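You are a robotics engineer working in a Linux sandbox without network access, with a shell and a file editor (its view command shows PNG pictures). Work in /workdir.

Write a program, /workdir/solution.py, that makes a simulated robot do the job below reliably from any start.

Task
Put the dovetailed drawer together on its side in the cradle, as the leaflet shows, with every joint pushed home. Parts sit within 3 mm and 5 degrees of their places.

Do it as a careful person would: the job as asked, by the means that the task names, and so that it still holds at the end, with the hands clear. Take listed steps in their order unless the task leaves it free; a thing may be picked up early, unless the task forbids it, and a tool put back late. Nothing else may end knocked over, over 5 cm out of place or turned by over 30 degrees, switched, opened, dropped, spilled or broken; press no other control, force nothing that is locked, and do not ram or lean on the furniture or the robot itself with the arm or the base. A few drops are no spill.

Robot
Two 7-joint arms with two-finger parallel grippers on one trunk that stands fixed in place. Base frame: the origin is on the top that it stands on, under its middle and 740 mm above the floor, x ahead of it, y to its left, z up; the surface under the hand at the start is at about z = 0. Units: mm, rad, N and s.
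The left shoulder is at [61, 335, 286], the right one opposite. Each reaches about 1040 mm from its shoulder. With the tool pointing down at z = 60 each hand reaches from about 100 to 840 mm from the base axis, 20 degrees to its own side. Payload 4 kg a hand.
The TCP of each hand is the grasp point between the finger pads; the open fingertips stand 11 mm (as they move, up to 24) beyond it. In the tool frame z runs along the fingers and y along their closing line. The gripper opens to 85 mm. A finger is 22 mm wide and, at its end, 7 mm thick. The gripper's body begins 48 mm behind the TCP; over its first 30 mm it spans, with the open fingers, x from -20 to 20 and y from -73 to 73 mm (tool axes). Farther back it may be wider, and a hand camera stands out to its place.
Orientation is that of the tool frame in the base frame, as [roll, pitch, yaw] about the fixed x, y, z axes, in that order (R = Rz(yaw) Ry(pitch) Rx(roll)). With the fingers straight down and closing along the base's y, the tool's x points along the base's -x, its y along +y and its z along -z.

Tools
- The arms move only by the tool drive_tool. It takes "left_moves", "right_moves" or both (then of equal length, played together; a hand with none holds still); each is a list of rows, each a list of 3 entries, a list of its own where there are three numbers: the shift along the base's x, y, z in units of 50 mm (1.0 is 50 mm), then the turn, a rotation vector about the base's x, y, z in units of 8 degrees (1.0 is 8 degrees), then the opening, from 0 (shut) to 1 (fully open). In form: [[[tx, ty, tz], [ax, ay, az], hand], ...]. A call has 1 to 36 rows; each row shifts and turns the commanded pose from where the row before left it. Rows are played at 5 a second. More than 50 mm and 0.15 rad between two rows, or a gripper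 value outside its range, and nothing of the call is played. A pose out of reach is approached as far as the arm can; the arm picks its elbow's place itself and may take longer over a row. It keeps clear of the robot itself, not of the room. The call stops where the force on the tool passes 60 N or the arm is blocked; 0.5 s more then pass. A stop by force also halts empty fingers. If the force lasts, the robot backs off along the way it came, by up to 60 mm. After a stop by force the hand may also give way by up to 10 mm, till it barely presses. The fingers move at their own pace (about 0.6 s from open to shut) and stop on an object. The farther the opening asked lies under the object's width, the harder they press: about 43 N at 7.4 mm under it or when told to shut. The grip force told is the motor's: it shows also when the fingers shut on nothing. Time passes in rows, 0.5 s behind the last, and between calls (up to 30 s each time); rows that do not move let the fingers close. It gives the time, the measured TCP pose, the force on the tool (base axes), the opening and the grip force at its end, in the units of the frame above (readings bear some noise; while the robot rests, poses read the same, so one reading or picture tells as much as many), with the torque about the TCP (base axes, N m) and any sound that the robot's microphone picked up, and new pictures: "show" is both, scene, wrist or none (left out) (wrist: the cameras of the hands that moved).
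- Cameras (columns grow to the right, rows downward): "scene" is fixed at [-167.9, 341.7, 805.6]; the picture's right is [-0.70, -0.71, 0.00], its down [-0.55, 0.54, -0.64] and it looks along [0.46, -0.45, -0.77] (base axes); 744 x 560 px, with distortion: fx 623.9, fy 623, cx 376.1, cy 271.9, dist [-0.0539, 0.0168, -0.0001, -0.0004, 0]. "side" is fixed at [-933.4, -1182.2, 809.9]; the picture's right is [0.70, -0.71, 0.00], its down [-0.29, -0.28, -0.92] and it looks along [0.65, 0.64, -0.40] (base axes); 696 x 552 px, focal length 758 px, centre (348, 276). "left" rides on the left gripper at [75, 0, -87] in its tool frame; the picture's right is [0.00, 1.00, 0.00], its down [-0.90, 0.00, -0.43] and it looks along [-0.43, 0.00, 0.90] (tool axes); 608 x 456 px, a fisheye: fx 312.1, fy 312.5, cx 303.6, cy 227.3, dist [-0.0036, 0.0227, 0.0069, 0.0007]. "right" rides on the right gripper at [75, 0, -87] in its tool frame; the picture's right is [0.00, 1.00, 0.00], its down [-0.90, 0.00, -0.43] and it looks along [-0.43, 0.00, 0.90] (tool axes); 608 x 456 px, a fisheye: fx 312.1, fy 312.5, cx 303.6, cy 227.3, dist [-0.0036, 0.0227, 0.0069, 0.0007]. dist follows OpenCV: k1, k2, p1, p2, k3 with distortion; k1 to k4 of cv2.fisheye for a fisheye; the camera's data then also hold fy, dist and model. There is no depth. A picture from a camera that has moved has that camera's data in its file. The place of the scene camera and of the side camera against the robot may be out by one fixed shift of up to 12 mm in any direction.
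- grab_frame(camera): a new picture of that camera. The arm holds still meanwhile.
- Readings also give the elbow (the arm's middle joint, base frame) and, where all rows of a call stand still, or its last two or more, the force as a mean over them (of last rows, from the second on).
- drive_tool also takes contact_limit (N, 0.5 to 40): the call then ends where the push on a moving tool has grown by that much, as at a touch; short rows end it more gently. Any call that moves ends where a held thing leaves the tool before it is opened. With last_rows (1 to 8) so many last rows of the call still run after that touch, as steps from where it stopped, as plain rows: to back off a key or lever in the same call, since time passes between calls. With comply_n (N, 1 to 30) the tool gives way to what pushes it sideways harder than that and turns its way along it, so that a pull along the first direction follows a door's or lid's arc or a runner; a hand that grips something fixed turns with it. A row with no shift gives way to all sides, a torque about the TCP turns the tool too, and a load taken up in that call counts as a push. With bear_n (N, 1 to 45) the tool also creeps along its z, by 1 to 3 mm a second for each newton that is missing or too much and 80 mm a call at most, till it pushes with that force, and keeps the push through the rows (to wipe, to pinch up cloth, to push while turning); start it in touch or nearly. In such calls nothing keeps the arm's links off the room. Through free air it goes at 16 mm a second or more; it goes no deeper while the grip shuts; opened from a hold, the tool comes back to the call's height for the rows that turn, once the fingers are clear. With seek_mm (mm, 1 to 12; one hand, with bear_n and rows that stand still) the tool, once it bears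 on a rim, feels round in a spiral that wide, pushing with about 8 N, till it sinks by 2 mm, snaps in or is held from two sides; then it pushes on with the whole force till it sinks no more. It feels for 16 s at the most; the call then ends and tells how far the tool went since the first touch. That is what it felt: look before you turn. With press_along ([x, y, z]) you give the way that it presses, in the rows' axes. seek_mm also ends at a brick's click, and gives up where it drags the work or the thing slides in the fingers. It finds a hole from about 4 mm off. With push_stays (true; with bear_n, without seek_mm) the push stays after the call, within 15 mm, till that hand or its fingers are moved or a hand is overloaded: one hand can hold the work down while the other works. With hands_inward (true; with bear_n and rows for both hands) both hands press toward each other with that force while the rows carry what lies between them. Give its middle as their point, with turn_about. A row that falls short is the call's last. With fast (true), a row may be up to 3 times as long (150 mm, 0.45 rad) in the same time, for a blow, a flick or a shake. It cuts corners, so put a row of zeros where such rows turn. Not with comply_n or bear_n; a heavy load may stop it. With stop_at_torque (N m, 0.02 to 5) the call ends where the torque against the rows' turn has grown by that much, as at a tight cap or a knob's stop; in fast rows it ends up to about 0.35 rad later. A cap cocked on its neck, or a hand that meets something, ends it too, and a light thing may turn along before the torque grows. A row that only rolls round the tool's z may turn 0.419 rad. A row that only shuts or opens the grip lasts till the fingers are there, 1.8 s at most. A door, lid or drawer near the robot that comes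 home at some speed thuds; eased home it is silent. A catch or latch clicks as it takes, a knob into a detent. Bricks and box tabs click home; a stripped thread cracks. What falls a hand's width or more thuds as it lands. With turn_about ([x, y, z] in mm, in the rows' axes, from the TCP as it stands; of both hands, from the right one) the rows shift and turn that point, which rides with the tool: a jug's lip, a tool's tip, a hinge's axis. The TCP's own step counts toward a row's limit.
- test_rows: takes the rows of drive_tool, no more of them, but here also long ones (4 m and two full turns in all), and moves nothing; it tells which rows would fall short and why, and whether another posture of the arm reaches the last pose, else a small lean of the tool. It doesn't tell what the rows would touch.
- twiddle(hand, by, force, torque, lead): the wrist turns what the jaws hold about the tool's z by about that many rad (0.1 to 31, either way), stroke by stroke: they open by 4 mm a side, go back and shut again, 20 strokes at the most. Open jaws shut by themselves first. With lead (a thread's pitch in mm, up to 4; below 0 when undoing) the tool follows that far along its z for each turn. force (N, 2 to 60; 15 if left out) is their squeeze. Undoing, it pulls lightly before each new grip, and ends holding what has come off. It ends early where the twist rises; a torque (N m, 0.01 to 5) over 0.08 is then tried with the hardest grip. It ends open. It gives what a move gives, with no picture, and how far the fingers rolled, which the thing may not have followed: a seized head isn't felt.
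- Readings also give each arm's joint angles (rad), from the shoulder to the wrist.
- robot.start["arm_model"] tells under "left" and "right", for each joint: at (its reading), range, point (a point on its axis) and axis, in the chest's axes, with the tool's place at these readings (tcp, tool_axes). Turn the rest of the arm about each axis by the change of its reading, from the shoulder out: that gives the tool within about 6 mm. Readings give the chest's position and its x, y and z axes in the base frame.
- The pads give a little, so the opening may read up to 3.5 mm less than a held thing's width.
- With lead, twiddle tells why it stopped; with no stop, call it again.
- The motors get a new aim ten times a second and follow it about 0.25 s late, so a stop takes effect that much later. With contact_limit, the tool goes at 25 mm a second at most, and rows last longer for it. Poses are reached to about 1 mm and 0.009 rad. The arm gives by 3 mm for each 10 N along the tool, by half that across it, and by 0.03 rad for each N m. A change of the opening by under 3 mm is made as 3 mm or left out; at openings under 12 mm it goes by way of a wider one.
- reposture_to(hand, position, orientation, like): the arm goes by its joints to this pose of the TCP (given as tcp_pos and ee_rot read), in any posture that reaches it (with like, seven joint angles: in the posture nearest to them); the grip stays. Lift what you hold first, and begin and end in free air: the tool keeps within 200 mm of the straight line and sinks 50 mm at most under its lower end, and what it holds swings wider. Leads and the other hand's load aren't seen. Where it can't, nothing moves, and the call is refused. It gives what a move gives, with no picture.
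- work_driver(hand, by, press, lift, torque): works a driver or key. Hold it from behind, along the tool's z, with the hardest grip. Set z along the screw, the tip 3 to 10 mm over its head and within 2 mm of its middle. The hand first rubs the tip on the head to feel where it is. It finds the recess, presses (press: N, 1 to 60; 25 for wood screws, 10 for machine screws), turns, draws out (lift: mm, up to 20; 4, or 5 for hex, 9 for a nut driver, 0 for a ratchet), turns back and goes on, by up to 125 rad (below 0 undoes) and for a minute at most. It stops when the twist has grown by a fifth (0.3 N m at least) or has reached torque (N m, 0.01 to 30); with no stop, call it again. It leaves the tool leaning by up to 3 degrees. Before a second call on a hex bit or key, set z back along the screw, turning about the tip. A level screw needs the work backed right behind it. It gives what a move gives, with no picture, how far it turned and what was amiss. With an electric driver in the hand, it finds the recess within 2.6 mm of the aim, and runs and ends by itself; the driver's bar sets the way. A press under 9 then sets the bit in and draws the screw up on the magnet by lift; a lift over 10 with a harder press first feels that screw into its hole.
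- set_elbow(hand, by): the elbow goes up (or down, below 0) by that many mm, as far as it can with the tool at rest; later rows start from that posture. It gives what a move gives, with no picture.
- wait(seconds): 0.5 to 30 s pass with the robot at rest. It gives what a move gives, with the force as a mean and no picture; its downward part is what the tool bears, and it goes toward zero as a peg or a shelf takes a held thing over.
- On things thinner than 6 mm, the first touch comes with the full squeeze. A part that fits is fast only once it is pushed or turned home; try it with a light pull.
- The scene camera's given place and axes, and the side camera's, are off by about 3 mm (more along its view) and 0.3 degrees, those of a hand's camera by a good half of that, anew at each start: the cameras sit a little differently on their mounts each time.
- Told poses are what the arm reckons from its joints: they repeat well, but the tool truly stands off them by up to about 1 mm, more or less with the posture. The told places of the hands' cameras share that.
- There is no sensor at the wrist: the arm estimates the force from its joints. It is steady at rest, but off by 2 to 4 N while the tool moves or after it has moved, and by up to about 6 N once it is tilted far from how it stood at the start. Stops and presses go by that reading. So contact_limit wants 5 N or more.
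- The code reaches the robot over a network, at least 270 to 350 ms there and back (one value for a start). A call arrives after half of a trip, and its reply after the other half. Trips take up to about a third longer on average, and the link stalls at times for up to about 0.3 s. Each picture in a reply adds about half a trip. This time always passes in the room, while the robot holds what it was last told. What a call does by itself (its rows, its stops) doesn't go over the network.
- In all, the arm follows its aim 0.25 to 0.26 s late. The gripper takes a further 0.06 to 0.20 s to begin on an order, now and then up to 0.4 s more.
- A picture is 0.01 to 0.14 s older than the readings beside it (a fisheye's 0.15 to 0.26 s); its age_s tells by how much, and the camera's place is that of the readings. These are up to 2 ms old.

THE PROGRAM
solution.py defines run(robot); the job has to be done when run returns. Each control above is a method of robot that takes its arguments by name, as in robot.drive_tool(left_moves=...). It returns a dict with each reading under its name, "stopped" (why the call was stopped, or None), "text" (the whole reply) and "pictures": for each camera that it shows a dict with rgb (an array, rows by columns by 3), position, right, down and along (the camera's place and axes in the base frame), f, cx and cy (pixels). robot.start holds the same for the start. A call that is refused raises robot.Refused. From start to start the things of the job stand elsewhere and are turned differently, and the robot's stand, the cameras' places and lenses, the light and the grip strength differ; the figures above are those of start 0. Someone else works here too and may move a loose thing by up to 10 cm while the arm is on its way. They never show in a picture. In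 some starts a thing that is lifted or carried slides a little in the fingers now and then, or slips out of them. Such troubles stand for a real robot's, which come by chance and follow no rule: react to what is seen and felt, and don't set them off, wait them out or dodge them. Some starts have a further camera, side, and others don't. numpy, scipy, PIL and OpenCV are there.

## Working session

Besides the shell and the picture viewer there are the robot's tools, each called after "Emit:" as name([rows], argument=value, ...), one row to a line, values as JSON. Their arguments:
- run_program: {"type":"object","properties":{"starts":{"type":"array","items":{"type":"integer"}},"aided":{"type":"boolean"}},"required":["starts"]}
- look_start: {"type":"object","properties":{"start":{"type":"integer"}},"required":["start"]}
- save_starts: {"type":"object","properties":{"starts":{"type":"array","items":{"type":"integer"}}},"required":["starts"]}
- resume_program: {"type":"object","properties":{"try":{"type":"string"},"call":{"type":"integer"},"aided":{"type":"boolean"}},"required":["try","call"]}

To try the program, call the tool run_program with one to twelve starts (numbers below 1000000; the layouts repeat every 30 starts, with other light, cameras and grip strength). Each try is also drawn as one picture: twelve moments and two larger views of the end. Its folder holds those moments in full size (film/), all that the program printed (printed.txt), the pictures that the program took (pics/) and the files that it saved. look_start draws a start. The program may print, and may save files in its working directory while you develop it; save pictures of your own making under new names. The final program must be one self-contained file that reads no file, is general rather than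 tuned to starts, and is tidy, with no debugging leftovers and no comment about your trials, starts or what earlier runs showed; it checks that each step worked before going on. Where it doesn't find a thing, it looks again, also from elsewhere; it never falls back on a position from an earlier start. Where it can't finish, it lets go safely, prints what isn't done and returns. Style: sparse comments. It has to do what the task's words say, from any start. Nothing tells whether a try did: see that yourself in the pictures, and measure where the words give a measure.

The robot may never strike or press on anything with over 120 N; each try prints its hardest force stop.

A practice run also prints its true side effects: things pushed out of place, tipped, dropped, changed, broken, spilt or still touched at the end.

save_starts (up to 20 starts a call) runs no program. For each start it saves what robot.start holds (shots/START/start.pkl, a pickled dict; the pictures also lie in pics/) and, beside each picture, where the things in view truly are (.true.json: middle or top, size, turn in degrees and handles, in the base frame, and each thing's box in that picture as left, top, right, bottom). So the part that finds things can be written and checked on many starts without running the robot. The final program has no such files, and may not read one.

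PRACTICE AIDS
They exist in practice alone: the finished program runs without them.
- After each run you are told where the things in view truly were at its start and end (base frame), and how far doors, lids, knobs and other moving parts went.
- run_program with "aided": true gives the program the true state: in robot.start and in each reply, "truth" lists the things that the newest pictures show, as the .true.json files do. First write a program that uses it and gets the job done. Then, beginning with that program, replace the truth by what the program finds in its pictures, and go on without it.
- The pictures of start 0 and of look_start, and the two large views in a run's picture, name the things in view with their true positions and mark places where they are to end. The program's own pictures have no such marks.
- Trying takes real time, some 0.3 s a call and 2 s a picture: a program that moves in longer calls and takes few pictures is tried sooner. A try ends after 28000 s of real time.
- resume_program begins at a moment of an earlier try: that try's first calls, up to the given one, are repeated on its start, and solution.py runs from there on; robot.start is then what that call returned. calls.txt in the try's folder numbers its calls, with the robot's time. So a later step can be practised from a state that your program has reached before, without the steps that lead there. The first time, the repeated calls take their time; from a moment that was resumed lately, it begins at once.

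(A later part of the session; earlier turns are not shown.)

```bash
cd /workdir; cat src/g_job.py; cat tools/x_debug.py tools/b.sh
```

```text
# ---------------------------------------------------------------- the job

ORDER = ("front", "back", "bottom", "first divider", "second divider", "upper side")
RAILS = Solid(cradle_pieces())
LOOKOUTS = {"right": [(410, -360), (410, -110), (230, -130), (230, -430)],
            "left": [(410, 300), (410, 80), (230, 60), (230, 250)]}
# how far a fitted part may shift and turn about its foot
PLAYS = {FRONT: (0.3, 0.6, 0.2, 0.01, 0.003, 0.008), BACK: (0.3, 0.6, 0.2, 0.01, 0.003, 0.008),
         PANEL: (0.3, 0.5, 0.2, 0.002, 0.004, 0.002), DIVIDER: (1.5, 0.25, 0.2, 0.003, 0.003, 0.006),
         UPPER: (0.5, 1, 0.5, 0.005, 0.005, 0.004)}
PARKING = {"left": pose([300, 450, 360], DOWN), "right": pose([300, -520, 360], DOWN)}


class Job:
    def __init__(self, robot):
        self.hands = [Hand(robot, "right"), Hand(robot, "left")]
        self.things = make_things()
        self.cradle, self.parts = self.things["cradle"], [self.things[name] for name in ORDER]
        self.views, self.rng = [], np.random.default_rng(0)

    def known(self, *but):
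        return [t for t in self.things.values() if t.pose is not None and t not in but]

    # ---- getting about

    @staticmethod
    def bulk(load=None, hold=None):
        """Corners of the hand and its load, in the tool's frame."""
        points = hand_solid(85).corners
        return np.vstack([points, apply(hold, load.bounds)]) if load else points

    @staticmethod
    def raised(tool, bulk, extra=0):
        """The pose above, at which the hand and its load pass over everything."""
        return shifted(tool, max(0, CLEAR_HEIGHT + extra - apply(tool, bulk)[:, 2].min()) * Z)

    def sweeps_clear(self, hand, start, end, bulk):
        swept = np.array([apply(hand.arm.tool_at(q), bulk) for q in np.linspace(start, end, 16)])
        low = swept[swept[..., 2] < TALL]
        return swept[..., 2].min() > CLEAR_HEIGHT - 22 and STAND.gaps(swept.reshape(-1, 3)).min() > 8 and \
            low[:, 0].max(initial=0) < max(swept[[0, -1], :, 0].max(), 400) + 15

    def travel(self, hand, goal, *then, show=None):
        """Up, across and down to the goal, in a posture that suits the poses to come; False if out of reach."""
        for other in self.hands:
            if other is not hand and goal is not PARKING[hand.name]:
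                self.park(other)
        bulk = self.bulk(hand.load, hand.hold)
        for extra in (0, 45, 90, 135, 180, 225):
            start, end = (self.raised(T, bulk, extra) for T in (hand.aim, goal))
            joints = hand.arm.posture([end, goal, *then])[1]
            if joints is None:
                return False
            if np.abs(joints - hand.joints).max() < 0.45:
                way = hand.path(hand.aim, start) + [start] + hand.path(start, end) + [end]
                break
            if start[2, 3] > hand.aim[2, 3] + 1:
                self.drive(hand, hand.path(hand.aim, start))
            if self.sweeps_clear(hand, hand.joints, joints, bulk) and hand.swing(end, joints):
                way = []
                break
        else:
            return False
        note("travel", hand.name, extra=extra, swing=not way, off=twist_of(inv(end) @ hand.tool) if not way else 0, dq=hand.joints - joints, t=hand.reply["time_s"])
        self.drive(hand, way + hand.path(end, goal) + [goal], show)
        return True

    @staticmethod
    def drive(hand, poses, show=None, **options):
        stopped = hand.play(poses, show, **options)
        if stopped:
            raise Setback(f"the {hand.name} hand was stopped on its way: {stopped}")

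    def park(self, hand):
        if np.linalg.norm(hand.aim[:3, 3] - PARKING[hand.name][:3, 3]) > 20:
            self.travel(hand, PARKING[hand.name])

    def look_from(self, hand, spot):
        for yaw in (0, -0.4, 0.4, -0.8, 0.8):
            if self.travel(hand, pose(spot, turn(yaw * Z) @ DOWN), show="wrist"):
                return [hand.view()]
        return []

    # ---- finding

    def survey(self, offset=0):
        self.views = [view for hand in self.hands for x, y in LOOKOUTS[hand.name]
                      for view in self.look_from(hand, [x - abs(offset), y + offset, 330])]
        for thing in self.known():
            if not self.follow(thing, best_views(thing.pose, self.views, 4)):
                thing.pose = None
        for thing in self.things.values():
            if thing.pose is None:
                self.accept(thing, locate(thing, self.views, self.known()))

    def accept(self, thing, fit):
        if fit is None or fit.merit < (FAIR if thing.loose or thing is self.cradle else 0.3):
            return False
        thing.pose = fit.pose
        return True

    def follow(self, thing, views, hops=4):
        """Updates a thing's pose if these views show it near where it was."""
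        known = self.known(thing)
        return self.accept(thing, polish(thing, refine(thing, thing.pose, views, known, 4, 0.05), views, known, hops))

    def inspect(self, centre):
        hand = min(self.hands, key=lambda h: np.linalg.norm(h.arm.shoulder - centre))
        return [view for dx, dy in ((-20, -70), (-20, 70), (40, 0))
                for view in self.look_from(hand, [np.clip(centre[0] + dx, 160, 430), centre[1] + dy, 270])]

    def find(self, part):
        """Looks for a part where it was, then round there, then everywhere."""
        if part.pose is not None:
            centre = part.pose[:3, 3]
            views = self.inspect(centre)
            area = np.clip([centre[:2] - 150, centre[:2] + 150], *REACH)
            if views and self.accept(part, locate(part, views, self.known(part), area)):
                return
        for offset in (0, 45):
            part.pose = None
            self.survey(offset)
            if part.pose is not None:
                return
        raise Setback(f"the {part.name} is nowhere to be seen")

    def review(self, hand):
        """Looks into the drawer from its open side, and notes which parts aren't in their places."""
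        x, y = self.cradle.pose[:2, 3]
        views = [view for dy in (-45, 45) for view in self.look_from(hand, [x - 45, y + dy, 230])]
        self.sight(hand, views)
        for part in [p for p in self.parts if p.fitted]:
            home = self.frame @ part.home
            fit = max((refine(part, shifted(home, up * Z), views, self.known(part), 1.5, 0.03) for up in (0, 4.3, 11)),
                      key=lambda f: f.evidence)
            off = twist_of(inv(home) @ fit.pose)
            ok = fit.merit > FAIR and np.linalg.norm(off[:3]) < 2.4 and np.linalg.norm(off[3:]) < 3 * DEG
            note("review", part.name, fit=fit, off=off, ok=ok)

    # ---- picking

    def options(self, part, T, goals, planner):
        """Grasps that suit both the part at T and one of the goals, best first."""
        found = []
        for grasp in grasps(part, T):
            ends = [(planner.cost(goal @ inv(grasp.hold), int(grasp.span) + 10), goal) for goal in goals]
            ends = [end for end in ends if end[0] < np.inf]
            start = planner.cost(T @ inv(grasp.hold), grasp.opening) if ends else np.inf
            if start < np.inf and fits_in_hand(part, grasp):
                for cost, goal in ends:
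                    lever = np.linalg.norm((goal @ inv(grasp.hold))[:2, 3] - goal[:2, 3])
                    found.append((grasp.cost + start + 1.5 * cost + lever / 25, grasp, goal))
        return sorted(found, key=lambda option: option[0])

    def reachable(self, part, options):
        """The hand, grasp and goal that cost least, the strain on the arm included."""
        best = np.inf, None
        for (cost, grasp, goal), hand in itertools.product(options, self.hands):
            if cost < best[0]:
                start, end = (T @ inv(grasp.hold) for T in (part.pose, goal))
                bulk = self.bulk(part, grasp.hold)
                cost += np.linalg.norm(hand.arm.shoulder - start[:3, 3]) / 500
                cost += hand.arm.posture([start @ pose(-100 * Z), start, self.raised(start, bulk)])[0]
                cost += hand.arm.posture([self.raised(end, bulk), end])[0]
                best = min(best, (cost, (hand, grasp, goal)), key=lambda option: option[0])
        if best[1]:
            hand, grasp, goal = best[1]
            note("plan", part.name, hand=hand.name, cost=best[0], span=grasp.span, start=twist_of(part.pose @ inv(grasp.hold) @ pose(R=DOWN)), end=twist_of(goal @ inv(grasp.hold) @ pose(R=DOWN)))
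        return best[1]

    def plan(self, part):
        planner = Planner(part, self.known(part))
        homes = [self.cradle.pose @ part.home @ flip for flip in part.alike]
        choice = self.reachable(part, self.options(part, part.pose, homes, planner))
        if choice:
            return (*choice, True)
        raise Setback(f"there is no way to take hold of the {part.name}")

    def pick(self, hand, part, grasp):
        """Returns False if the part isn't where it was seen."""
        hand.opening, views = grasp.opening / 85, []
        for back in (100, 50):
            before, goal = part.pose, part.pose @ inv(grasp.hold) @ pose(-back * Z)
            if views:
                hand.move(goal, rest=2, show="wrist")
            elif not self.travel(hand, goal, goal @ pose(back * Z), show="wrist"):
                return False
            views.append(hand.view())
            if not self.follow(part, views):
                return False
            part.pose = min((part.pose @ flip for flip in part.alike), key=lambda T: angle_between(T, before))
            note("approach", part.name, off=twist_of(inv(before) @ part.pose))
            if angle_between(part.pose, before) > 0.25 or np.linalg.norm((part.pose - before)[:3, 3]) > 15:
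                return False
        goal = part.pose @ inv(grasp.hold)
        goal[2, 3] += max(0, 1.5 - apply(goal, hand_solid(int(grasp.span)).corners)[:, 2].min())
        hand.move(goal @ pose(-45 * Z), rest=0)
        if hand.move(goal, pace=6, contact_limit=8) and np.linalg.norm((hand.tool - goal)[:3, 3]) > 3:
            hand.move(goal @ pose(-60 * Z))
            raise Setback(f"the fingers met something on their way to the {part.name}")
        hand.grip(0)
        note("grip", part.name, width=hand.width, squeeze=hand.squeeze, force=hand.force)
        if not grasp.span - 3.6 < hand.width < grasp.span + 5:
            hand.grip(grasp.opening)
            hand.move(goal @ pose(-60 * Z))
            raise Setback(f"the fingers missed the {part.name}")
        off = twist_of(inv(hand.tool) @ part.pose @ inv(grasp.hold))
        hand.load, hand.span, hand.hold = part, grasp.span, twist(off * (1, 0, 1, 0, 1, 0)) @ grasp.hold
        hand.move(shifted(hand.aim, 30 * Z), pace=10, rest=0)
        return True

    # ---- fitting

    @staticmethod
    def follow_slip(hand, view):
        """Finds where the load now is between the pads, if the picture shows that it has slid."""
        def slid(x):
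            return pose([x[0], 0, x[1]], turn(x[2] * Y)) @ hand.hold

        def layout(x):
            return [(view, hand.load.shape, inv(hand.mount) @ slid(x), [view.hand])]

        down = -hand.tool[2, :3:2]
        firm = Fit(layout, (0.7, 1, 0.006), (3, 2, 1.4, 1))
        tries = [Fit(layout, (4, 8, 0.08), start=(*(drop * down), tip)) for drop in (0, 5, 11) for tip in (0, -0.1, 0.1)]
        best = max((fit for fit in tries if fit.x[:2] @ down > -2), key=lambda fit: fit.evidence, default=firm)
        moved = best.evidence > firm.evidence + 5 + 0.06 * firm.count
        note("slip", hand.load.name, firm=firm, x=firm.x * (1, 1, 1e3), best=best, bx=best.x * (1, 1, 1e3), moved=moved)
        if moved:
            hand.hold = slid(best.x)

    def sight(self, hand, views):
        """Measures the lower side, the fitted parts and the held part against each other."""
        fitted, held = [p for p in self.parts if p.fitted], [hand.load] if hand.load else []
        shapes = [SIDE] + [p.shape for p in fitted + held]
        if held:
            self.follow_slip(hand, views[-1])

        def poses(x, tool):
            frame, *rest = [twist(part) for part in x.reshape(-1, 6)]
            frame = self.cradle.pose @ frame
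            feet = [frame @ pose(p.home[:3, 3] * (1, 1, 0)) @ T for p, T in zip(fitted, rest)]
            return [frame] + [T @ pose(p.home[2, 3] * Z) for p, T in zip(fitted, feet)] + [tool @ rest[-1] @ hand.hold for _ in held]

        def layout(x):
            scenes = [(view, [(shape, view.from_base @ T) for shape, T in zip(shapes, poses(x, view.tool))]) for view in views]
            return [(view, shape, T, [view.hand, (RAILS, placed[0][1])] + placed[:i] + placed[i + 1:])
                    for view, placed in scenes for i, (shape, T) in enumerate(placed)]

        spread = [2, 2, 1.5, 0.003, 0.003, 0.005] + [s for p in fitted for s in PLAYS[p.shape]] \
            + [0.5, 0.2, 0.7, 0.003, 0.004, 0.003] * len(held)
        start = np.r_[twist_of(inv(self.cradle.pose) @ self.frame), np.zeros(len(spread) - 6)]
        fit = Fit(layout, spread, (6, 4, 3, 2, 1.4, 1, 1), start)
        self.frame, *rest = poses(fit.x, hand.tool)
        for part, T in zip(fitted + held, rest):
            part.pose = T
        if held:
            hand.hold = inv(hand.tool) @ hand.load.pose
        note("sight", held and held[0].name, fit=fit, layout=layout, q=[h.mean() if len(h) else 0 for h in fit.hits], n=[len(h) for h in fit.hits],
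             x=list(fit.x.reshape(-1, 6)))

    def seat(self, part):
        """Where the part has to go; the bottom and the upper side follow the front and the back."""
        T = part.home
        if part.half[1] > 50:
            level = (0, 0, INNER_HEIGHT / 2)
            a, b = (apply(inv(self.frame) @ end.pose, level) - apply(end.home, level) for end in self.parts[:2])
            T = pose((a + b) / 2 * (1, 1, 0), turn((b - a)[0] / (2 * HALF_LENGTH - BOARD) * Z)) @ T
        return pose((self.frame @ T)[:3, 3], turn(spin_of((self.frame @ T)[:3, :3]) * Z))

    def over(self, hand, height, offset=(0, 0)):
        return self.seat(hand.load) @ pose([*offset, height]) @ inv(hand.hold)

    def miss(self, hand):
        return twist_of(inv(self.seat(hand.load)) @ hand.tool @ hand.hold)

    def line_up(self, hand, height, offset, slack):
        part = hand.load
        foot = box(*np.c_[-part.half, part.half])[::2]
        hand.land(self.over(hand, height, offset), apply(hand.hold, foot), slack, self.rng)
        note("lined", part.name, miss=self.miss(hand))

    def sink(self, hand, height, pace=1.0, limit=7):
        """Straight down to a height above the seat; False if the part stands on something before that."""
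        stop = hand.move(shifted(hand.aim, (height - self.miss(hand)[2]) * Z), pace, contact_limit=limit)
        note("sink", hand.load.name, to=height, miss=self.miss(hand), f=hand.force, stop=bool(stop))
        return self.miss(hand)[2] < height + 2

    def sway(self, hand, top, bottom, sweep, count):
        """Sinks while going to and fro along x, so that the edge finds its groove."""
        heights = np.linspace(top, bottom, 8 * count + 1)
        stop = hand.play([self.over(hand, h, (-sweep * np.cos(k * np.pi / 4), 0)) for k, h in enumerate(heights)] +
                         [self.over(hand, bottom)] * 2, contact_limit=10)
        note("sway", hand.load.name, to=bottom, miss=self.miss(hand), f=hand.force, stop=bool(stop))
        return self.miss(hand)[2] < bottom + 2

    def look_past(self, hand, part):
        """The upper side hides its joints from the camera, so these are looked at from beside."""
        camera, views = inv(hand.hold) @ hand.mount, []
        eye, ray = camera[:3, 3], camera[:3, :3] @ (0, -0.2, 1)
        seen = eye[1] - ray[1] * eye[2] / min(ray[2], -0.5)
        for end in self.parts[:2]:
            hand.move(self.over(hand, part.entry + 16, (-66, end.home[1, 3] - seen)), pace=25, rest=2, show="wrist")
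            views.append(hand.view())
        self.sight(hand, views)
        hand.move(self.over(hand, part.entry + 16), pace=25)
        return views

    def enter(self, hand, part, slack, steps):
        """Lines the part up just above its joints and tries places round there till it goes in."""
        for attempt, offset in enumerate(steps):
            if attempt % 3 == 0:
                views = self.look_past(hand, part) if part.shape is UPPER else []
            hand.move(self.over(hand, part.entry + 7, (-1, 0)), pace=8, rest=2, show="wrist", contact_limit=10)
            self.sight(hand, views + [hand.view()])
            self.line_up(hand, part.entry + 3, offset, slack)
            if self.sink(hand, max(0, part.entry - 5)):
                return
            hand.move(shifted(hand.aim, 7 * Z), pace=4, rest=0)
        raise Setback(f"the {part.name} doesn't find its joints")

    def slide_bottom(self, hand, part):
        hand.move(self.over(hand, part.entry + 10, (-1, 0)), pace=8, rest=2, show="wrist", contact_limit=10)
        self.sight(hand, [hand.view()])
        self.line_up(hand, part.entry + 4, (-1.2, 0), (0.35, 0.5))
        self.sink(hand, 98, 3)
        self.sway(hand, 98, 88, 1.1, 4)
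        self.sight(hand, [hand.view()])
        self.sink(hand, 10, 4, 10)
        top = 9
        for sweep in (0.6, 1.0, 1.4):
            if self.sway(hand, top, -1, sweep, 3):
                return
            top = self.miss(hand)[2] + 1.5

    def insert(self, hand, part, goal):
        flip = min(part.alike, key=lambda f: angle_between(self.cradle.pose @ part.home @ f, goal))
        hand.hold, self.frame = hand.hold @ flip, self.cradle.pose
        aside = (-45, 0) if part.half[1] > 50 else (-14 * (part.shape is DIVIDER), -np.sign(part.home[1, 3]) * 18)
        if not self.travel(hand, self.over(hand, part.entry + 45, aside), self.over(hand, 0), show="wrist"):
            raise Setback("the cradle is out of reach")
        self.sight(hand, [hand.view()])
        hand.move(self.over(hand, part.entry + 45, (-6, 0)), pace=15, rest=1)
        steps = np.array([0, 0, 0.35, -0.35, 0.7, -0.7, 1.1, -1.1])[:, None]
        if part.shape is PANEL:
            self.slide_bottom(hand, part)
        elif part.shape is DIVIDER:
            self.enter(hand, part, (0.5, 0.15), steps * (0, 1))
        elif part.shape is UPPER:
            self.enter(hand, part, (0.25, 0.35), [(0, 0), (0, 0), (-0.5, 0), (0, 0), (0.5, 0), (0, -0.7), (0, 0.7), (-1, 0), (1, 0)])
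        else:
            self.enter(hand, part, (0.2, 0.35), steps * (1, 0))
        self.sink(hand, -2, limit=10)
        if self.miss(hand)[2] > 2 + 6 * (part.shape is PANEL):
            raise Setback(f"the {part.name} doesn't go home")
        hand.move(shifted(hand.aim, -4 * Z), pace=2, rest=2)
        note("press", part.name, miss=self.miss(hand), force=hand.force)
        hand.move(shifted(hand.aim, max(0, hand.tool[2, 3] - hand.aim[2, 3] - 1) * Z), pace=2)
        note("relax", part.name, miss=self.miss(hand), force=hand.force)
        part.fitted = True
        self.release(hand)
        self.review(hand)

    def release(self, hand):
        hand.load = None
        hand.grip(hand.span + 12)
        hand.move(hand.aim @ pose(-80 * Z), pace=20)

    def work(self):
        for _ in range(10):
            part = next((p for p in self.parts if not p.fitted), None)
            if part is None:
                break
            try:
                if part.pose is None:
                    self.find(part)
                hand, grasp, goal, direct = self.plan(part)
                if not self.pick(hand, part, grasp):
                    self.find(part)
                    continue
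                self.insert(hand, part, goal)
            except Setback as why:
                print(why)
                return
        for hand in self.hands:
            self.park(hand)

    def run(self):
        for hand in self.hands:
            hand.calibrate(hand.view())
            hand.move(pose([*hand.aim[:2, 3], max(340, hand.aim[2, 3])], hand.aim[:3, :3]))
        self.survey()
        self.work()


def run(robot):
    Job(robot).run()

import pickle, time, traceback
np.set_printoptions(precision=2,suppress=True,linewidth=250)
LOG=[]; CALLS=[0]; OUT=open('notes.txt','w'); T0=time.time()
def fmt(v):
    if isinstance(v,Fit): return 'q%.2f'%v.quality+(' c%.2f m%.2f'%(v.colour,v.merit) if hasattr(v,'merit') else '')+' n%d'%v.count
    if isinstance(v,np.ndarray) and v.shape==(6,): return '[%.2f %.2f %.2f | %.0f %.0f %.0f]'%tuple(v*[1,1,1,1e3,1e3,1e3])
    if isinstance(v,(list,tuple)): return '('+' '.join(map(fmt,v))+')'
    if isinstance(v,(float,np.floating)): return '%.2f'%v
    return str(v)
def note(tag,name='',**k):
    lay=k.pop('layout',None)
    OUT.write('#%d v%d %s %s '%(CALLS[0],len(LOG)-1,tag,name)+' '.join(f'{a}={fmt(b)}' for a,b in k.items())+'\n'); OUT.flush()
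    if lay is not None:
        names={id(v):n for n,v in globals().items() if isinstance(v,Shape)}
        pl=lay(k['fit'].x)
        for v,_,_,_ in pl: LOG[v.index][2]['overlay']=[]
        for (v,sh,T,_),m,h in zip(pl,k['fit'].matches,k['fit'].hits): LOG[v.index][2]['overlay'].append((names[id(sh)],T,m[0],h))
_view=Hand.view
def view(self):
    v=_view(self); v.index=len(LOG); d=dict(v.__dict__); d['rgb']=v.rgb.astype(np.uint8); d['hand']=None
    job=JOB[0]
    LOG.append(('view',d,dict(hand=self.name,width=self.width,truth=self.reply.get('truth'),load=self.load and self.load.name,hold=self.hold,call=CALLS[0],
        things={n:(t.pose,t.fitted) for n,t in job.things.items()})))
    return v
Hand.view=view
_accept=Job.accept
def accept(self,thing,fit):
    ok=_accept(self,thing,fit)
    note('accept',thing.name,ok=ok,**({} if fit is None else dict(fit=fit,pose=twist_of(fit.pose))))
    return ok
Job.accept=accept
_play=Hand.play
def play(self,*a,**k):
    try: r=_play(self,*a,**k)
    except Setback as e:
        note('SETBACK',str(e),text=self.reply['text'][-300:],w=self.width); raise
    if r and 'changed by as much' not in r: note('STOP',r,f=self.force)
    extra=[l for l in self.reply['text'].split('\n') if any(w in l for w in ('thud','click','sound','slid','slip','heard'))]
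    if extra: note('TEXT',str(extra))
    return r
Hand.play=play
class Counting:
    def __init__(s,r): s.r=r; s.start=r.start; s.Refused=r.Refused
    def __getattr__(s,n):
        f=getattr(s.r,n)
        def g(**k):
            CALLS[0]+=1; r=f(**k)
            if n=='test_rows' and 'short' in r['text']: note('TEST',r['text'][:420].replace('\n',' '))
            return r
        return g
JOB=[None]
def run(robot):
    try:
        JOB[0]=Job(Counting(robot))
        if 'STATE' in globals(): experiment(JOB[0],begin(JOB[0]))
        else: JOB[0].run()
        print('fitted',[int(p.fitted) for p in JOB[0].parts],'calls',CALLS[0],'views',len(LOG))
    except Exception: print(traceback.format_exc()[-700:])
    finally: pickle.dump(LOG,open('log.pkl','wb'))
cd /workdir; cat src/*.py tools/x_debug.py > solution.py; python -m pyflakes solution.py 2>/dev/null; python -c "import ast;ast.parse(open('/workdir/solution.py').read())"
```

View /workdir/start0/pics/000_scene.png

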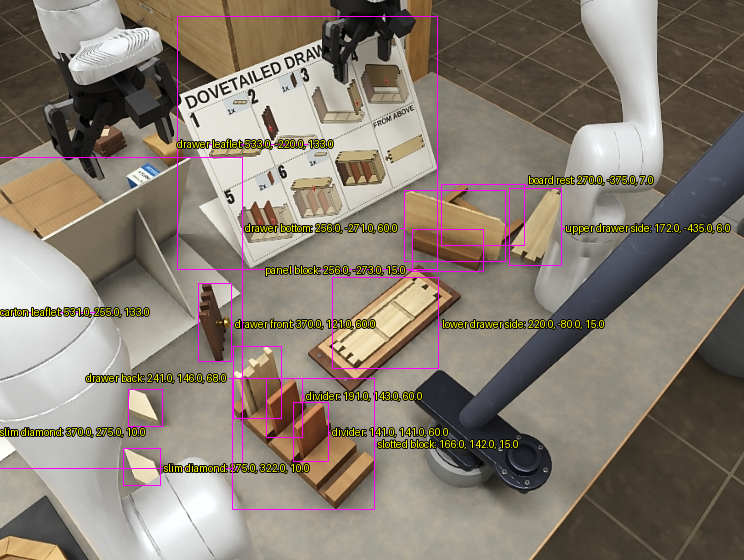

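```bash
cd /workdir; cat tools/logs.py tools/ov.py tools/resume.py tools/e4.py tools/load.py tools/list.py tools/t6.py; ls runs; ls shots | head -40; python tools/list.py 2>/dev/null | head -50
```

```text
from load import *
def load_log(run):
    out=[]
    for tag,d,k in pickle.load(open(glob.glob(f'/workdir/runs/{run}/log.pkl')[0],'rb')):
        v=View.__new__(View); v.__dict__.update(d); v.rgb=v.rgb.astype(np.float32); v.shares=None
        v.hand=(Solid(hand_pieces(k.get('width',85))),inv(v.mount)); out.append((tag,v,k))
    return out
def things(log):
    d={}
    for _,_,k in log:
        for t in k.get('truth') or []: d[(t['name'],tuple(t.get('centre',[0])))]=t
    return list(d.values())
if __name__=='__main__':
    ims=[]
    for r in sys.argv[1:]:
        ims+=[cv2.resize(v.rgb.astype(np.uint8),None,fx=.78,fy=.78,interpolation=cv2.INTER_AREA) for t,v,k in load_log(r) if t!='start']
    sheet(ims,'tmp/a.png',1920)
from logs import *
run=sys.argv[1]; log=load_log(run); sc=float(sys.argv[2]); ims=[]
roi=[int(a) for a in sys.argv[3].split(',')] if ',' in sys.argv[3] else None
for a in sys.argv[4:]:
    raw=a.endswith('r'); i=int(a.rstrip('r')); _,v,k=log[i]
    im=cv2.resize((255*(v.rgb/255)**0.75).astype(np.uint8),None,fx=sc,fy=sc,interpolation=cv2.INTER_CUBIC)
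    if not raw:
      for n,T,idx,hits in k.get('overlay',[]):
        uv=v.project(apply(T,getattr(S,n).points[idx]))
        for p,h in zip(uv,hits): cv2.circle(im,tuple(int(round(c*16)) for c in (p+0.5)*sc-0.5),int(16*max(.8,sc/3.5)),(0,160,255) if h>0.5 else (255,0,0),-1,cv2.LINE_AA,4)
    if roi: im=im[int(roi[1]*sc):int(roi[3]*sc),int(roi[0]*sc):int(roi[2]*sc)].copy()
    cv2.putText(im,a,(5,22),0,.8,(255,255,0),2); ims.append(im)
sheet(ims,'tmp/a.png',1900)
"""resume.py RUN VIEW [experiment.py] : builds solution.py that starts from the state logged at that view"""
import sys,pickle,glob,base64
log=pickle.load(open(f'/workdir/runs/{sys.argv[1]}/log.pkl','rb')); i=int(sys.argv[2]); k=log[i][2]
st=dict(things={n:(None if p is None else p.tolist(),f) for n,(p,f) in k['things'].items()},hand=k['hand'],load=k['load'],hold=None if k['hold'] is None else k['hold'].tolist(),
        mounts={e[2]['hand']:e[1]['mount'].tolist() for e in log[:i+1] if e is log[i] or e is not log[0] and e is not log[1]},width=k['width'],extra=k.get('extra'))
src=''.join(open(f).read() for f in sorted(glob.glob('/workdir/src/*.py')))+open('/workdir/tools/x_debug.py').read()
src+='\nSTATE='+repr(st).replace('np.True_','True').replace('np.False_','False')+'''
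def begin(job):
    for n,(p,f) in STATE['things'].items(): job.things[n].pose=None if p is None else np.array(p); job.things[n].fitted=f
    for h in job.hands:
        h.mount=np.array(STATE['mounts'].get(h.name,MOUNT))
        if h.name==STATE['hand']:
            me=h
            if STATE['load']: h.load=job.things[STATE['load']]; h.hold=np.array(STATE['hold']); h.span=h.width; h.opening=0
    job.frame=job.cradle.pose
    return me
'''
src+=open(sys.argv[3]).read() if len(sys.argv)>3 else '\ndef experiment(job,hand): job.work()\n'
open('/workdir/solution.py','w').write(src); print('call',k['call'],k['hand'],k['load'])

def experiment(job,hand):
    part=hand.load
    job.sight(hand,[hand.view()])
    job.sight(hand,[hand.view()])
    def tr(): return [(t['name'][7:9],t['centre'][0],t['centre'][1],t['tilt']) for t in hand.reply['truth'] if t['name'] in('drawer front','drawer back','drawer bottom')]
    def go(h,pace=1.5):
        hand.move(shifted(hand.aim,(h-job.miss(hand)[2])*Z),pace,rest=2,contact_limit=8,show='wrist'); hand.view()
        note('h',h,miss=job.miss(hand),f=hand.force,t=tr())
    for b in (0,-0.6,-1.3,0,-0.6,-1.3):
        note('h','----',b=b)
        job.line_up(hand,116,(b+0.7,0),(0.3,0.4))
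        go(76)
        for h0,h1 in ((76,72),(72,68)):
            hs=np.linspace(h0,h1,13)
            hand.play([job.over(hand,h,(b+1.4*np.sin(k*np.pi/6),0)) for k,h in enumerate(hs)]+[job.over(hand,h1,(b,0))],contact_limit=8)
            go(h1)
        go(50); go(25)
        hand.move(shifted(hand.aim,91*Z),4,show='wrist'); note('up',t=tr())
import sys,pickle,time,glob,json; sys.path[:0]=['/workdir/tools','/workdir/tmp']
open('/workdir/tmp/S.py','w').write(''.join(open(f).read() for f in sorted(glob.glob('/workdir/src/*.py'))))
import S; from S import *; from dbg import *
np.set_printoptions(precision=2,suppress=True,linewidth=200)
S.note=lambda *a,**k:None
import json,glob,pickle
names=['lower drawer side','drawer front','slotted block','drawer back','drawer bottom','upper drawer side','board rest','drawer leaflet']
allnames=set()
for s in range(30):
    th={}
    for f in glob.glob(f'shots/{s}/pics/*.true.json'):
        for t in json.load(open(f))['things']:
            k=(t['name'],tuple(t.get('centre',t.get('top',[0]))))
            th[k]=t
            allnames.add(t['name'])
            if 'size' not in t and s<8: print(t)
    st=pickle.load(open(f'shots/{s}/start.pkl','rb'))
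    out=f'{s:2d} '
    for n in names:
        c=[t for k,t in th.items() if k[0]==n]
        if not c: out+='| -- '; continue
        t=c[0]
        out+='| %d,%d,%d y%d t%d '%(*t['centre'],t['yaw'],t['tilt'])
    print(out, len(st['pictures']))
print(names)
print(allnames)
from logs import *
names={'cradle':'lower drawer side','slotted block':'slotted block','bottom':'drawer bottom','panel block':'panel block','first divider':'divider','second divider':'divider','upper side':'upper drawer side','back':'drawer back','front':'drawer front','board rest':'board rest'}
for r in sorted(glob.glob('runs/'+(sys.argv[1] if len(sys.argv)>1 else '01[01]_*'))):
    log=load_log(r.split('/')[-1]); views=[v for t,v,k in log if t=='survey']; th=things(log); known=[]
    print(r)
    for n,t in make_things().items():
        t0=time.time(); f=locate(t,views,known)
        if not f: print('  ',n,'NOT FOUND'); continue
        t.pose=f.pose; known.append(t)
        c=apply(t.pose,[0,9.5*(n=='front'),0]); e=min((np.array(x['centre'])-c for x in th if x['name']==names[n]),key=np.linalg.norm)
        print('   %-14s'%n,'%s'%('BAD' if np.linalg.norm(e)>3.5 else 'low' if f.merit<GOOD else ' '),e.round(0),'up',t.pose[2,:3].round(2),'yaw %.0f'%(heading(t.pose[:3,0])/DEG),'q %.2f c %.2f n %d'%(f.quality,f.colour,f.count),'%.1fs'%(time.time()-t0))
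003_start0
004_start0
005_start0
006_start0
007_start0
008_start0
009_start0
010_start0
010_start1
011_start33
011_start38
011_start40
011_start43
011_start45
011_start50
011_start52
011_start54
011_start56
011_start58
012_start61
012_start66
013_start61
013_start62
013_start66
013_start69
013_start77
013_start85
014_start0
015_start0
016_start0
017_start62
018_start69
019_start69
020_start69
021_start69
022_start101
022_start104
022_start92
022_start93
022_start94
022_start95
022_start97
022_start99
023_start101
024_start101
0
1
10
11
12
13
14
15
16
17
18
19
2
20
21
22
23
24
25
26
27
28
29
3
4
5
6
7
8
9
 0 | 220,-80,15 y-90 t0 | 370,121,60 y49 t0 | 166,142,15 y3 t0 | 241,146,68 y3 t0 | 256,-271,60 y20 t3 | 172,-435,6 y102 t0 | 270,-375,7 y-90 t0 | 533,-220,133 y-97 t0  4
 1 | 320,70,15 y-90 t0 | 184,120,60 y-105 t0 | 384,231,15 y-7 t0 | 458,223,68 y-7 t0 | 307,-101,60 y15 t3 | 218,-283,15 y-113 t8 | 290,-229,7 y-116 t0 | 577,-86,133 y-89 t0  4
 2 | 320,20,15 y-90 t0 | 139,143,60 y-131 t0 | 354,275,15 y9 t0 | 428,287,68 y9 t0 | 252,-154,60 y9 t3 | 290,-347,10 y93 t3 | 301,-292,7 y-124 t0 | 604,-215,133 y-92 t0  4
 3 | 270,-130,15 y-90 t0 | 381,-50,60 y-161 t0 | 345,126,15 y-15 t0 | 418,106,68 y-15 t0 | 304,-286,60 y7 t2 | 322,-446,19 y-146 t4 | 277,-451,7 y-55 t0 | 574,-258,133 y-90 t0  4
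 4 | 320,-80,15 y-90 t0 | 178,190,60 y-143 t0 | 366,112,15 y-12 t0 | 439,97,68 y-12 t0 | 408,-249,60 y13 t3 | 281,-467,6 y171 t0 | -- | 630,-275,133 y-90 t0  4
{'name': 'brown carton front top flap', 'centre': [779.0, 290.0, 2.0], 'handles': [[754.0, 290.0, 2.0]], 'moves': 'turns', 'axis': [0.0, 1.0, 0.0], 'pivot': [812.0, 290.0, 2.0], 'now': 0.0, 'shut_open': [90.0, 0.0]}
{'name': 'brown carton back top flap', 'centre': [779.0, 420.0, 10.0], 'handles': [[754.0, 420.0, 10.0]], 'moves': 'turns', 'axis': [0.0, -1.0, 0.0], 'pivot': [812.0, 420.0, 10.0], 'now': 0.0, 'shut_open': [90.0, 0.0], 'box': [55, 318, 69, 335]}
{'name': 'brown carton left top flap', 'centre': [783.0, 260.0, 8.0], 'handles': [[758.0, 260.0, 8.0]], 'moves': 'turns', 'axis': [0.0, -1.0, -0.03], 'pivot': [816.0, 260.0, 8.0], 'now': 0.0, 'shut_open': [90.0, 0.0]}
{'name': 'brown carton right top flap', 'centre': [783.0, 450.0, 4.0], 'handles': [[758.0, 450.0, 4.0]], 'moves': 'turns', 'axis': [0.0, 1.0, 0.03], 'pivot': [816.0, 450.0, 4.0], 'now': -0.0, 'shut_open': [90.0, 0.0]}
{'name': 'brown carton front top flap', 'centre': [779.0, 290.0, 2.0], 'handles': [[754.0, 290.0, 2.0]], 'moves': 'turns', 'axis': [0.0, 1.0, 0.0], 'pivot': [812.0, 290.0, 2.0], 'now': 0.0, 'shut_open': [90.0, 0.0], 'box': [-10, 279, 9, 300]}
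{'name': 'brown carton back top flap', 'centre': [779.0, 420.0, 10.0], 'handles': [[754.0, 420.0, 10.0]], 'moves': 'turns', 'axis': [0.0, -1.0, 0.0], 'pivot': [812.0, 420.0, 10.0], 'now': 0.0, 'shut_open': [90.0, 0.0]}
{'name': 'brown carton left top flap', 'centre': [783.0, 260.0, 8.0], 'handles': [[758.0, 260.0, 8.0]], 'moves': 'turns', 'axis': [0.0, -1.0, -0.03], 'pivot': [816.0, 260.0, 8.0], 'now': 0.0, 'shut_open': [90.0, 0.0], 'box': [-10, 269, 5, 294]}
{'name': 'brown carton right top flap', 'centre': [783.0, 450.0, 4.0], 'handles': [[758.0, 450.0, 4.0]], 'moves': 'turns', 'axis': [0.0, 1.0, 0.03], 'pivot': [816.0, 450.0, 4.0], 'now': -0.0, 'shut_open': [90.0, 0.0]}
{'name': 'brown carton front top flap', 'centre': [779.0, 290.0, 2.0], 'handles': [[754.0, 290.0, 2.0]], 'moves': 'turns', 'axis': [0.0, 1.0, 0.0], 'pivot': [812.0, 290.0, 2.0], 'now': 0.0, 'shut_open': [90.0, 0.0]}
{'name': 'brown carton back top flap', 'centre': [779.0, 420.0, 10.0], 'handles': [[754.0, 420.0, 10.0]], 'moves': 'turns', 'axis': [0.0, -1.0, 0.0], 'pivot': [812.0, 420.0, 10.0], 'now': 0.0, 'shut_open': [90.0, 0.0], 'box': [553, 311, 592, 339]}
{'name': 'brown carton left top flap', 'centre': [783.0, 260.0, 8.0], 'handles': [[758.0, 260.0, 8.0]], 'moves': 'turns', 'axis': [0.0, -1.0, -0.03], 'pivot': [816.0, 260.0, 8.0], 'now': 0.0, 'shut_open': [90.0, 0.0]}
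{'name': 'brown carton right top flap', 'centre': [783.0, 450.0, 4.0], 'handles': [[758.0, 450.0, 4.0]], 'moves': 'turns', 'axis': [0.0, 1.0, 0.03], 'pivot': [816.0, 450.0, 4.0], 'now': -0.0, 'shut_open': [90.0, 0.0], 'box': [555, 310, 590, 318]}
{'name': 'brown carton front top flap', 'centre': [779.0, 290.0, 2.0], 'handles': [[754.0, 290.0, 2.0]], 'moves': 'turns', 'axis': [0.0, 1.0, 0.0], 'pivot': [812.0, 290.0, 2.0], 'now': 0.0, 'shut_open': [90.0, 0.0], 'box': [200, 292, 335, 332]}
{'name': 'brown carton back top flap', 'centre': [779.0, 420.0, 10.0], 'handles': [[754.0, 420.0, 10.0]], 'moves': 'turns', 'axis': [0.0, -1.0, 0.0], 'pivot': [812.0, 420.0, 10.0], 'now': 0.0, 'shut_open': [90.0, 0.0], 'box': [294, 296, 413, 336]}
{'name': 'brown carton left top flap', 'centre': [783.0, 260.0, 8.0], 'handles': [[758.0, 260.0, 8.0]], 'moves': 'turns', 'axis': [0.0, -1.0, -0.03], 'pivot': [816.0, 260.0, 8.0], 'now': 0.0, 'shut_open': [90.0, 0.0], 'box': [201, 296, 290, 337]}
{'name': 'brown carton right top flap', 'centre': [783.0, 450.0, 4.0], 'handles': [[758.0, 450.0, 4.0]], 'moves': 'turns', 'axis': [0.0, 1.0, 0.03], 'pivot': [816.0, 450.0, 4.0], 'now': -0.0, 'shut_open': [90.0, 0.0], 'box': [339, 295, 404, 300]}
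 5 | -- | 326,-24,60 y-123 t0 | -- | 356,266,68 y-10 t0 | 222,-159,60 y30 t3 | 303,-353,15 y-128 t6 | 270,-275,7 y-90 t0 | 528,-106,133 y-89 t0  4
 6 | 320,20,15 y-90 t0 | 432,89,60 y151 t0 | 346,211,15 y-7 t0 | 421,202,68 y-7 t0 | 382,-170,60 y-27 t3 | 273,-389,6 y136 t0 | 370,-275,7 y-90 t0 | 620,-118,133 y-98 t0  4
 7 | 320,20,15 y-90 t0 | 125,86,60 y159 t0 | 384,209,15 y-26 t0 | 452,177,68 y-26 t0 | 354,-156,60 y34 t3 | 369,-412,6 y-41 t0 | 370,-275,7 y-90 t0 | 638,-161,133 y-89 t0  4
 8 | 270,20,15 y-90 t0 | 421,204,60 y112 t0 | -- | 280,246,68 y23 t0 | 296,-161,60 y-26 t3 | 247,-374,6 y179 t0 | -- | 574,-132,133 y-86 t0  4
 9 | 270,-30,15 y-90 t0 | 414,63,60 y31 t0 | 321,209,15 y4 t0 | 395,214,68 y4 t0 | 337,-227,60 y-13 t3 | 326,-429,13 y-38 t5 | 299,-376,7 y-83 t0 | 573,-193,133 y-90 t0  4
10 | 270,-80,15 y-90 t0 | 427,-160,60 y-168 t0 | 304,96,15 y9 t0 | 378,108,68 y9 t0 | 365,-261,60 y21 t3 | 230,-449,6 y141 t0 | 320,-375,7 y-90 t0 | 576,-234,133 y-90 t0  4
11 | -- | 348,79,60 y-157 t0 | 317,196,15 y-6 t0 | 392,188,68 y-6 t0 | 325,-196,60 y14 t3 | 329,-329,20 y-177 t0 | 357,-346,7 y-86 t0 | 580,-170,133 y-101 t0  4
12 | 220,-80,15 y-90 t0 | 75,134,60 y-105 t0 | 305,144,15 y8 t0 | 379,154,68 y8 t0 | 164,-248,60 y3 t3 | 193,-487,6 y178 t0 | 270,-375,7 y-90 t0 | 507,-199,133 y-87 t0  4
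13 | 320,-80,15 y-90 t0 | 474,-68,15 y-72 t90 | 306,113,15 y25 t0 | 374,145,68 y25 t0 | 282,-236,60 y-6 t3 | 390,-462,9 y-82 t2 | 370,-375,7 y-90 t0 | 612,-293,133 y-84 t0  4
14 | -- | 409,-189,60 y162 t0 | 294,64,15 y17 t0 | 366,86,68 y17 t0 | 211,-303,60 y-30 t3 | 212,-530,6 y-61 t0 | 320,-425,7 y-90 t0 | 571,-259,133 y-86 t0  4
15 | 320,-30,15 y-90 t0 | 179,-68,15 y-88 t90 | 282,178,15 y-30 t0 | 347,141,68 y-30 t0 | 321,-186,60 y6 t3 | 404,-409,14 y-123 t18 | 329,-344,7 y-106 t0 | 633,-171,133 y-88 t0  4
16 | 270,-30,15 y-90 t0 | 119,47,60 y-106 t0 | 249,216,15 y-22 t0 | 319,188,68 y-22 t0 | 227,-204,60 y-12 t3 | 273,-422,16 y51 t6 | -- | 580,-138,133 y-88 t0  4
17 | 270,70,15 y-90 t0 | 419,142,60 y14 t0 | 328,322,15 y11 t0 | 402,336,68 y11 t0 | 361,-115,60 y38 t3 | 295,-324,6 y-156 t0 | 320,-225,7 y-90 t0 | 572,-74,133 y-92 t0  4
18 | 320,20,15 y-90 t0 | 430,-68,60 y169 t0 | 344,197,15 y-5 t0 | 419,191,68 y-5 t0 | 384,-175,60 y15 t3 | 286,-330,17 y49 t7 | 370,-275,7 y-90 t0 | 614,-142,133 y-87 t0  4
19 | 320,-80,15 y-90 t0 | 477,26,60 y79 t0 | 406,162,15 y-21 t0 | 476,134,68 y-21 t0 | 239,-260,60 y13 t3 | 274,-451,15 y77 t10 | 370,-375,7 y-90 t0 | 596,-235,133 y-89 t0  4
20 | 270,20,15 y-90 t0 | 438,145,60 y-93 t0 | 240,266,15 y14 t0 | 313,284,68 y14 t0 | 354,-171,60 y-4 t3 | 389,-10,6 y-116 t0 | 320,-275,7 y-90 t0 | 579,-153,133 y-93 t0  4
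21 | 270,-30,15 y-90 t0 | 154,141,60 y161 t0 | 320,157,15 y4 t0 | 395,162,68 y4 t0 | 255,-184,60 y-4 t3 | 398,-17,6 y-68 t0 | 320,-325,7 y-90 t0 | 589,-150,133 y-90 t0  4
22 | -- | 99,17,60 y-82 t0 | 279,178,15 y13 t0 | 352,195,68 y13 t0 | 283,-294,60 y-1 t3 | 138,-471,6 y173 t0 | 270,-375,7 y-90 t0 | 514,-292,133 y-84 t0  4
23 | 320,20,15 y-90 t0 | 476,79,60 y86 t0 | 312,214,15 y-4 t0 | 386,209,68 y-4 t0 | 318,-186,60 y8 t3 | 324,-322,20 y5 t0 | 324,-322,7 y-85 t0 | 627,-169,133 y-90 t0  4
24 | 320,-30,15 y-90 t0 | 226,173,28 y-138 t90 | 347,215,15 y-5 t0 | 422,209,68 y-5 t0 | 401,-194,60 y19 t3 | 434,-375,18 y47 t13 | 370,-325,7 y-90 t0 | 637,-141,133 y-90 t0  4
25 | 270,-30,15 y-90 t0 | 409,-21,60 y-4 t0 | 269,219,15 y-18 t0 | 340,195,68 y-18 t0 | 327,-196,60 y24 t3 | 321,-365,14 y127 t6 | 320,-325,7 y-90 t0 | 587,-135,133 y-89 t0  4
26 | 270,20,15 y-90 t0 | 439,87,60 y9 t0 | 268,213,15 y17 t0 | 339,235,68 y17 t0 | 250,-175,60 y5 t3 | 367,-324,17 y-174 t24 | 318,-283,7 y-86 t0 | 589,-100,133 y-90 t0  4
27 | 270,-30,15 y-90 t0 | 437,-4,60 y-59 t0 | 246,188,15 y-28 t0 | 313,154,68 y-28 t0 | 271,-212,60 y-11 t3 | 262,-334,20 y-177 t0 | 320,-325,7 y-90 t0 | 590,-188,133 y-91 t0  4
28 | 320,20,15 y-90 t0 | 146,-24,60 y-41 t0 | 325,225,15 y11 t0 | 399,239,68 y11 t0 | 306,-164,60 y-11 t3 | 203,-368,15 y51 t20 | 240,-298,7 y-68 t0 | 609,-110,133 y-101 t0  4
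29 | 320,20,15 y-90 t0 | 454,10,60 y-32 t0 | 375,221,15 y13 t0 | 448,237,68 y13 t0 | 392,-164,60 y-7 t3 | 429,-397,16 y85 t6 | 393,-307,7 y-110 t0 | 638,-102,133 y-94 t0  4
['lower drawer side', 'drawer front', 'slotted block', 'drawer back', 'drawer bottom', 'upper drawer side', 'board rest', 'drawer leaflet']
{'panel block', 'brown carton right top flap', 'knob pack', 'lower drawer side', 'ten-sided frame', 'slotted block', 'slim diamond', 'brown carton back top flap', 'carton leaflet', 'drawer front', 'oak doorstop', 'divider', 'drawer leaflet', 'brown carton left top flap', 'brown carton front top flap', 'upper drawer side', 'drawer bottom', 'board rest', 'drawer back'}
```

```bash
cd /workdir; export OMP_NUM_THREADS=1 OPENBLAS_NUM_THREADS=1; grep -h "review" runs/021_start69/notes.txt | cut -c1-150 | tail -22; grep -c . runs/021_start69/notes.txt; cat tools/dbg.py | head -50
```

```text
101
import numpy as np, cv2
from PIL import Image
def overlay(S,fit,layout,scale=3,crop=True,gamma=0.8,views=None):
    placed=layout(fit.x); out={}
    for (view,shape,T,_),m,h in zip(placed,fit.matches,fit.hits):
        if id(view) not in out:
            out[id(view)]=[cv2.resize((255*(view.rgb/255)**gamma).astype(np.uint8),None,fx=scale,fy=scale,interpolation=cv2.INTER_CUBIC),[]]
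        im,pts=out[id(view)]
        uv=view.project(S.apply(T,shape.points[m[0]])); pts.append(uv)
        for p,hh in zip(uv,h):
            cv2.circle(im,tuple(int(round(c*16)) for c in (p+0.5)*scale-0.5),int(16*max(1,scale/3)),(0,160,255) if hh>0.5 else (255,0,0),-1,cv2.LINE_AA,4)
    ims=[]
    for im,pts in out.values():
        P=np.vstack(pts)
        if crop and len(P):
            a=np.maximum(0,(P.min(0)-12)*scale).astype(int); b=((P.max(0)+12)*scale).astype(int); im=im[a[1]:b[1],a[0]:b[0]]
        ims.append(im)
    return ims
def sheet(ims,out,width=1800):
    x=y=h=0; pos=[]
    for i in ims:
        if x+i.shape[1]>width and x: x=0;y+=h+4;h=0
        pos.append((x,y)); x+=i.shape[1]+4; h=max(h,i.shape[0])
    W=Image.new('RGB',(max(p[0]+i.shape[1] for p,i in zip(pos,ims)),y+h))
    for p,i in zip(pos,ims): W.paste(Image.fromarray(i),p)
    W.save(out)
def edge_table(S,fits,shape,minn=8):
    "mean offset (mm, along the direction in which the edge can be seen to move) per edge"
    rows={}
    for fit,layout in fits:
        errs=np.split(fit.errors,np.cumsum([len(m[0]) for m in fit.matches])[:-1])
        for (view,sh,T,_),m,e in zip(layout(fit.x),fit.matches,errs):
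            if sh is not shape: continue
            P=sh.points[m[0]]; uv=view.project(S.apply(T,P))
            G=np.array([((view.project(S.apply(T,P+0.01*a))-uv)*m[2]).sum(1)/0.01 for a in np.eye(3)]).T
            cr=S.crowded(uv,m[2])
            for k,g,ee,w,c in zip(m[0],G,e,m[4],cr):
                if w>0.3 and abs(ee)<2.5 and not c: rows.setdefault(sh.line[k],[]).append((*g,-ee))
    for l,r in sorted(rows.items()):
        r=np.array(r)
        if len(r)<minn: continue
        P=shape.points[shape.line==l]; t=shape.along[shape.line==l][0]
        ax=[a for a in range(3) if abs(t[a])<0.5]; a=max(ax,key=lambda a:np.abs(r[:,a]).mean())
        d=r[:,3]/np.where(np.abs(r[:,a])>0.3,r[:,a],np.nan)
        print(l,'mid',np.round(P.mean(0),1),'dir','xyz'[np.argmax(np.abs(t))],'n',len(r),'d'+'xyz'[a],'%.2f +- %.2f'%(np.nanmedian(d),np.nanstd(d)))
```

```bash
cd /workdir; export OMP_NUM_THREADS=1 OPENBLAS_NUM_THREADS=1; grep -H "review" runs/022_*/notes.txt | cut -c10-150 | grep -v "front\|back" | tail -22; grep -H review runs/022_start93/notes.txt | cut -c10-150 | tail -8
```

```text
start93/notes.txt:#100 v28 review bottom fit=q0.81 c0.98 m0.81 n415 off=[-4.55 0.59 8.59 | -3 -35 -1] ok=False
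start93/notes.txt:#128 v34 review bottom fit=q0.77 c0.97 m0.77 n255 off=[-1.17 -1.07 2.24 | -0 -12 2] ok=False
start93/notes.txt:#128 v34 review first divider fit=q0.81 c0.81 m0.81 n393 off=[-1.01 0.02 -0.35 | -4 1 -1] ok=True
start93/notes.txt:#159 v40 review bottom fit=q0.85 c0.90 m0.85 n258 off=[-1.74 -1.34 3.18 | 0 -15 1] ok=False
start93/notes.txt:#159 v40 review first divider fit=q0.80 c0.80 m0.80 n394 off=[-1.09 0.39 -0.15 | -1 0 -2] ok=True
start93/notes.txt:#159 v40 review second divider fit=q0.72 c0.67 m0.69 n445 off=[-2.66 -0.42 5.91 | -10 0 17] ok=False
start93/notes.txt:#194 v48 review bottom fit=q0.46 c0.71 m0.40 n279 off=[1.72 0.72 13.53 | 0 32 6] ok=False
start93/notes.txt:#194 v48 review first divider fit=q0.84 c0.61 m0.73 n228 off=[-1.45 -0.20 3.47 | -6 5 2] ok=False
start93/notes.txt:#194 v48 review second divider fit=q0.88 c0.50 m0.62 n228 off=[-1.63 -0.72 2.42 | -4 1 2] ok=False
start93/notes.txt:#194 v48 review upper side fit=q0.89 c0.72 m0.88 n798 off=[-0.10 0.41 0.49 | -5 -3 5] ok=True
start99/notes.txt:#123 v31 review bottom fit=q0.78 c0.97 m0.78 n309 off=[-1.13 0.78 2.01 | -0 -9 -1] ok=False
start99/notes.txt:#150 v37 review bottom fit=q0.78 c0.91 m0.78 n385 off=[-4.02 -0.07 8.88 | 2 -35 0] ok=False
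start99/notes.txt:#150 v37 review first divider fit=q0.81 c0.86 m0.81 n392 off=[-0.39 -0.32 0.82 | -2 2 3] ok=True
start93/notes.txt:#159 v40 review first divider fit=q0.80 c0.80 m0.80 n394 off=[-1.09 0.39 -0.15 | -1 0 -2] ok=True
start93/notes.txt:#159 v40 review second divider fit=q0.72 c0.67 m0.69 n445 off=[-2.66 -0.42 5.91 | -10 0 17] ok=False
start93/notes.txt:#194 v48 review front fit=q0.47 c0.54 m0.34 n421 off=[-0.96 0.84 1.17 | 20 3 10] ok=False
start93/notes.txt:#194 v48 review back fit=q0.74 c0.94 m0.71 n384 off=[0.74 -0.65 1.73 | -6 0 -8] ok=True
start93/notes.txt:#194 v48 review bottom fit=q0.46 c0.71 m0.40 n279 off=[1.72 0.72 13.53 | 0 32 6] ok=False
start93/notes.txt:#194 v48 review first divider fit=q0.84 c0.61 m0.73 n228 off=[-1.45 -0.20 3.47 | -6 5 2] ok=False
start93/notes.txt:#194 v48 review second divider fit=q0.88 c0.50 m0.62 n228 off=[-1.63 -0.72 2.42 | -4 1 2] ok=False
start93/notes.txt:#194 v48 review upper side fit=q0.89 c0.72 m0.88 n798 off=[-0.10 0.41 0.49 | -5 -3 5] ok=True
```

```bash
cd /workdir; export OMP_NUM_THREADS=1 OPENBLAS_NUM_THREADS=1; python tools/ov.py 022_start93 1.5 - 27r 28r 39r 40r 47r 48r
```

```text
(no output)
```

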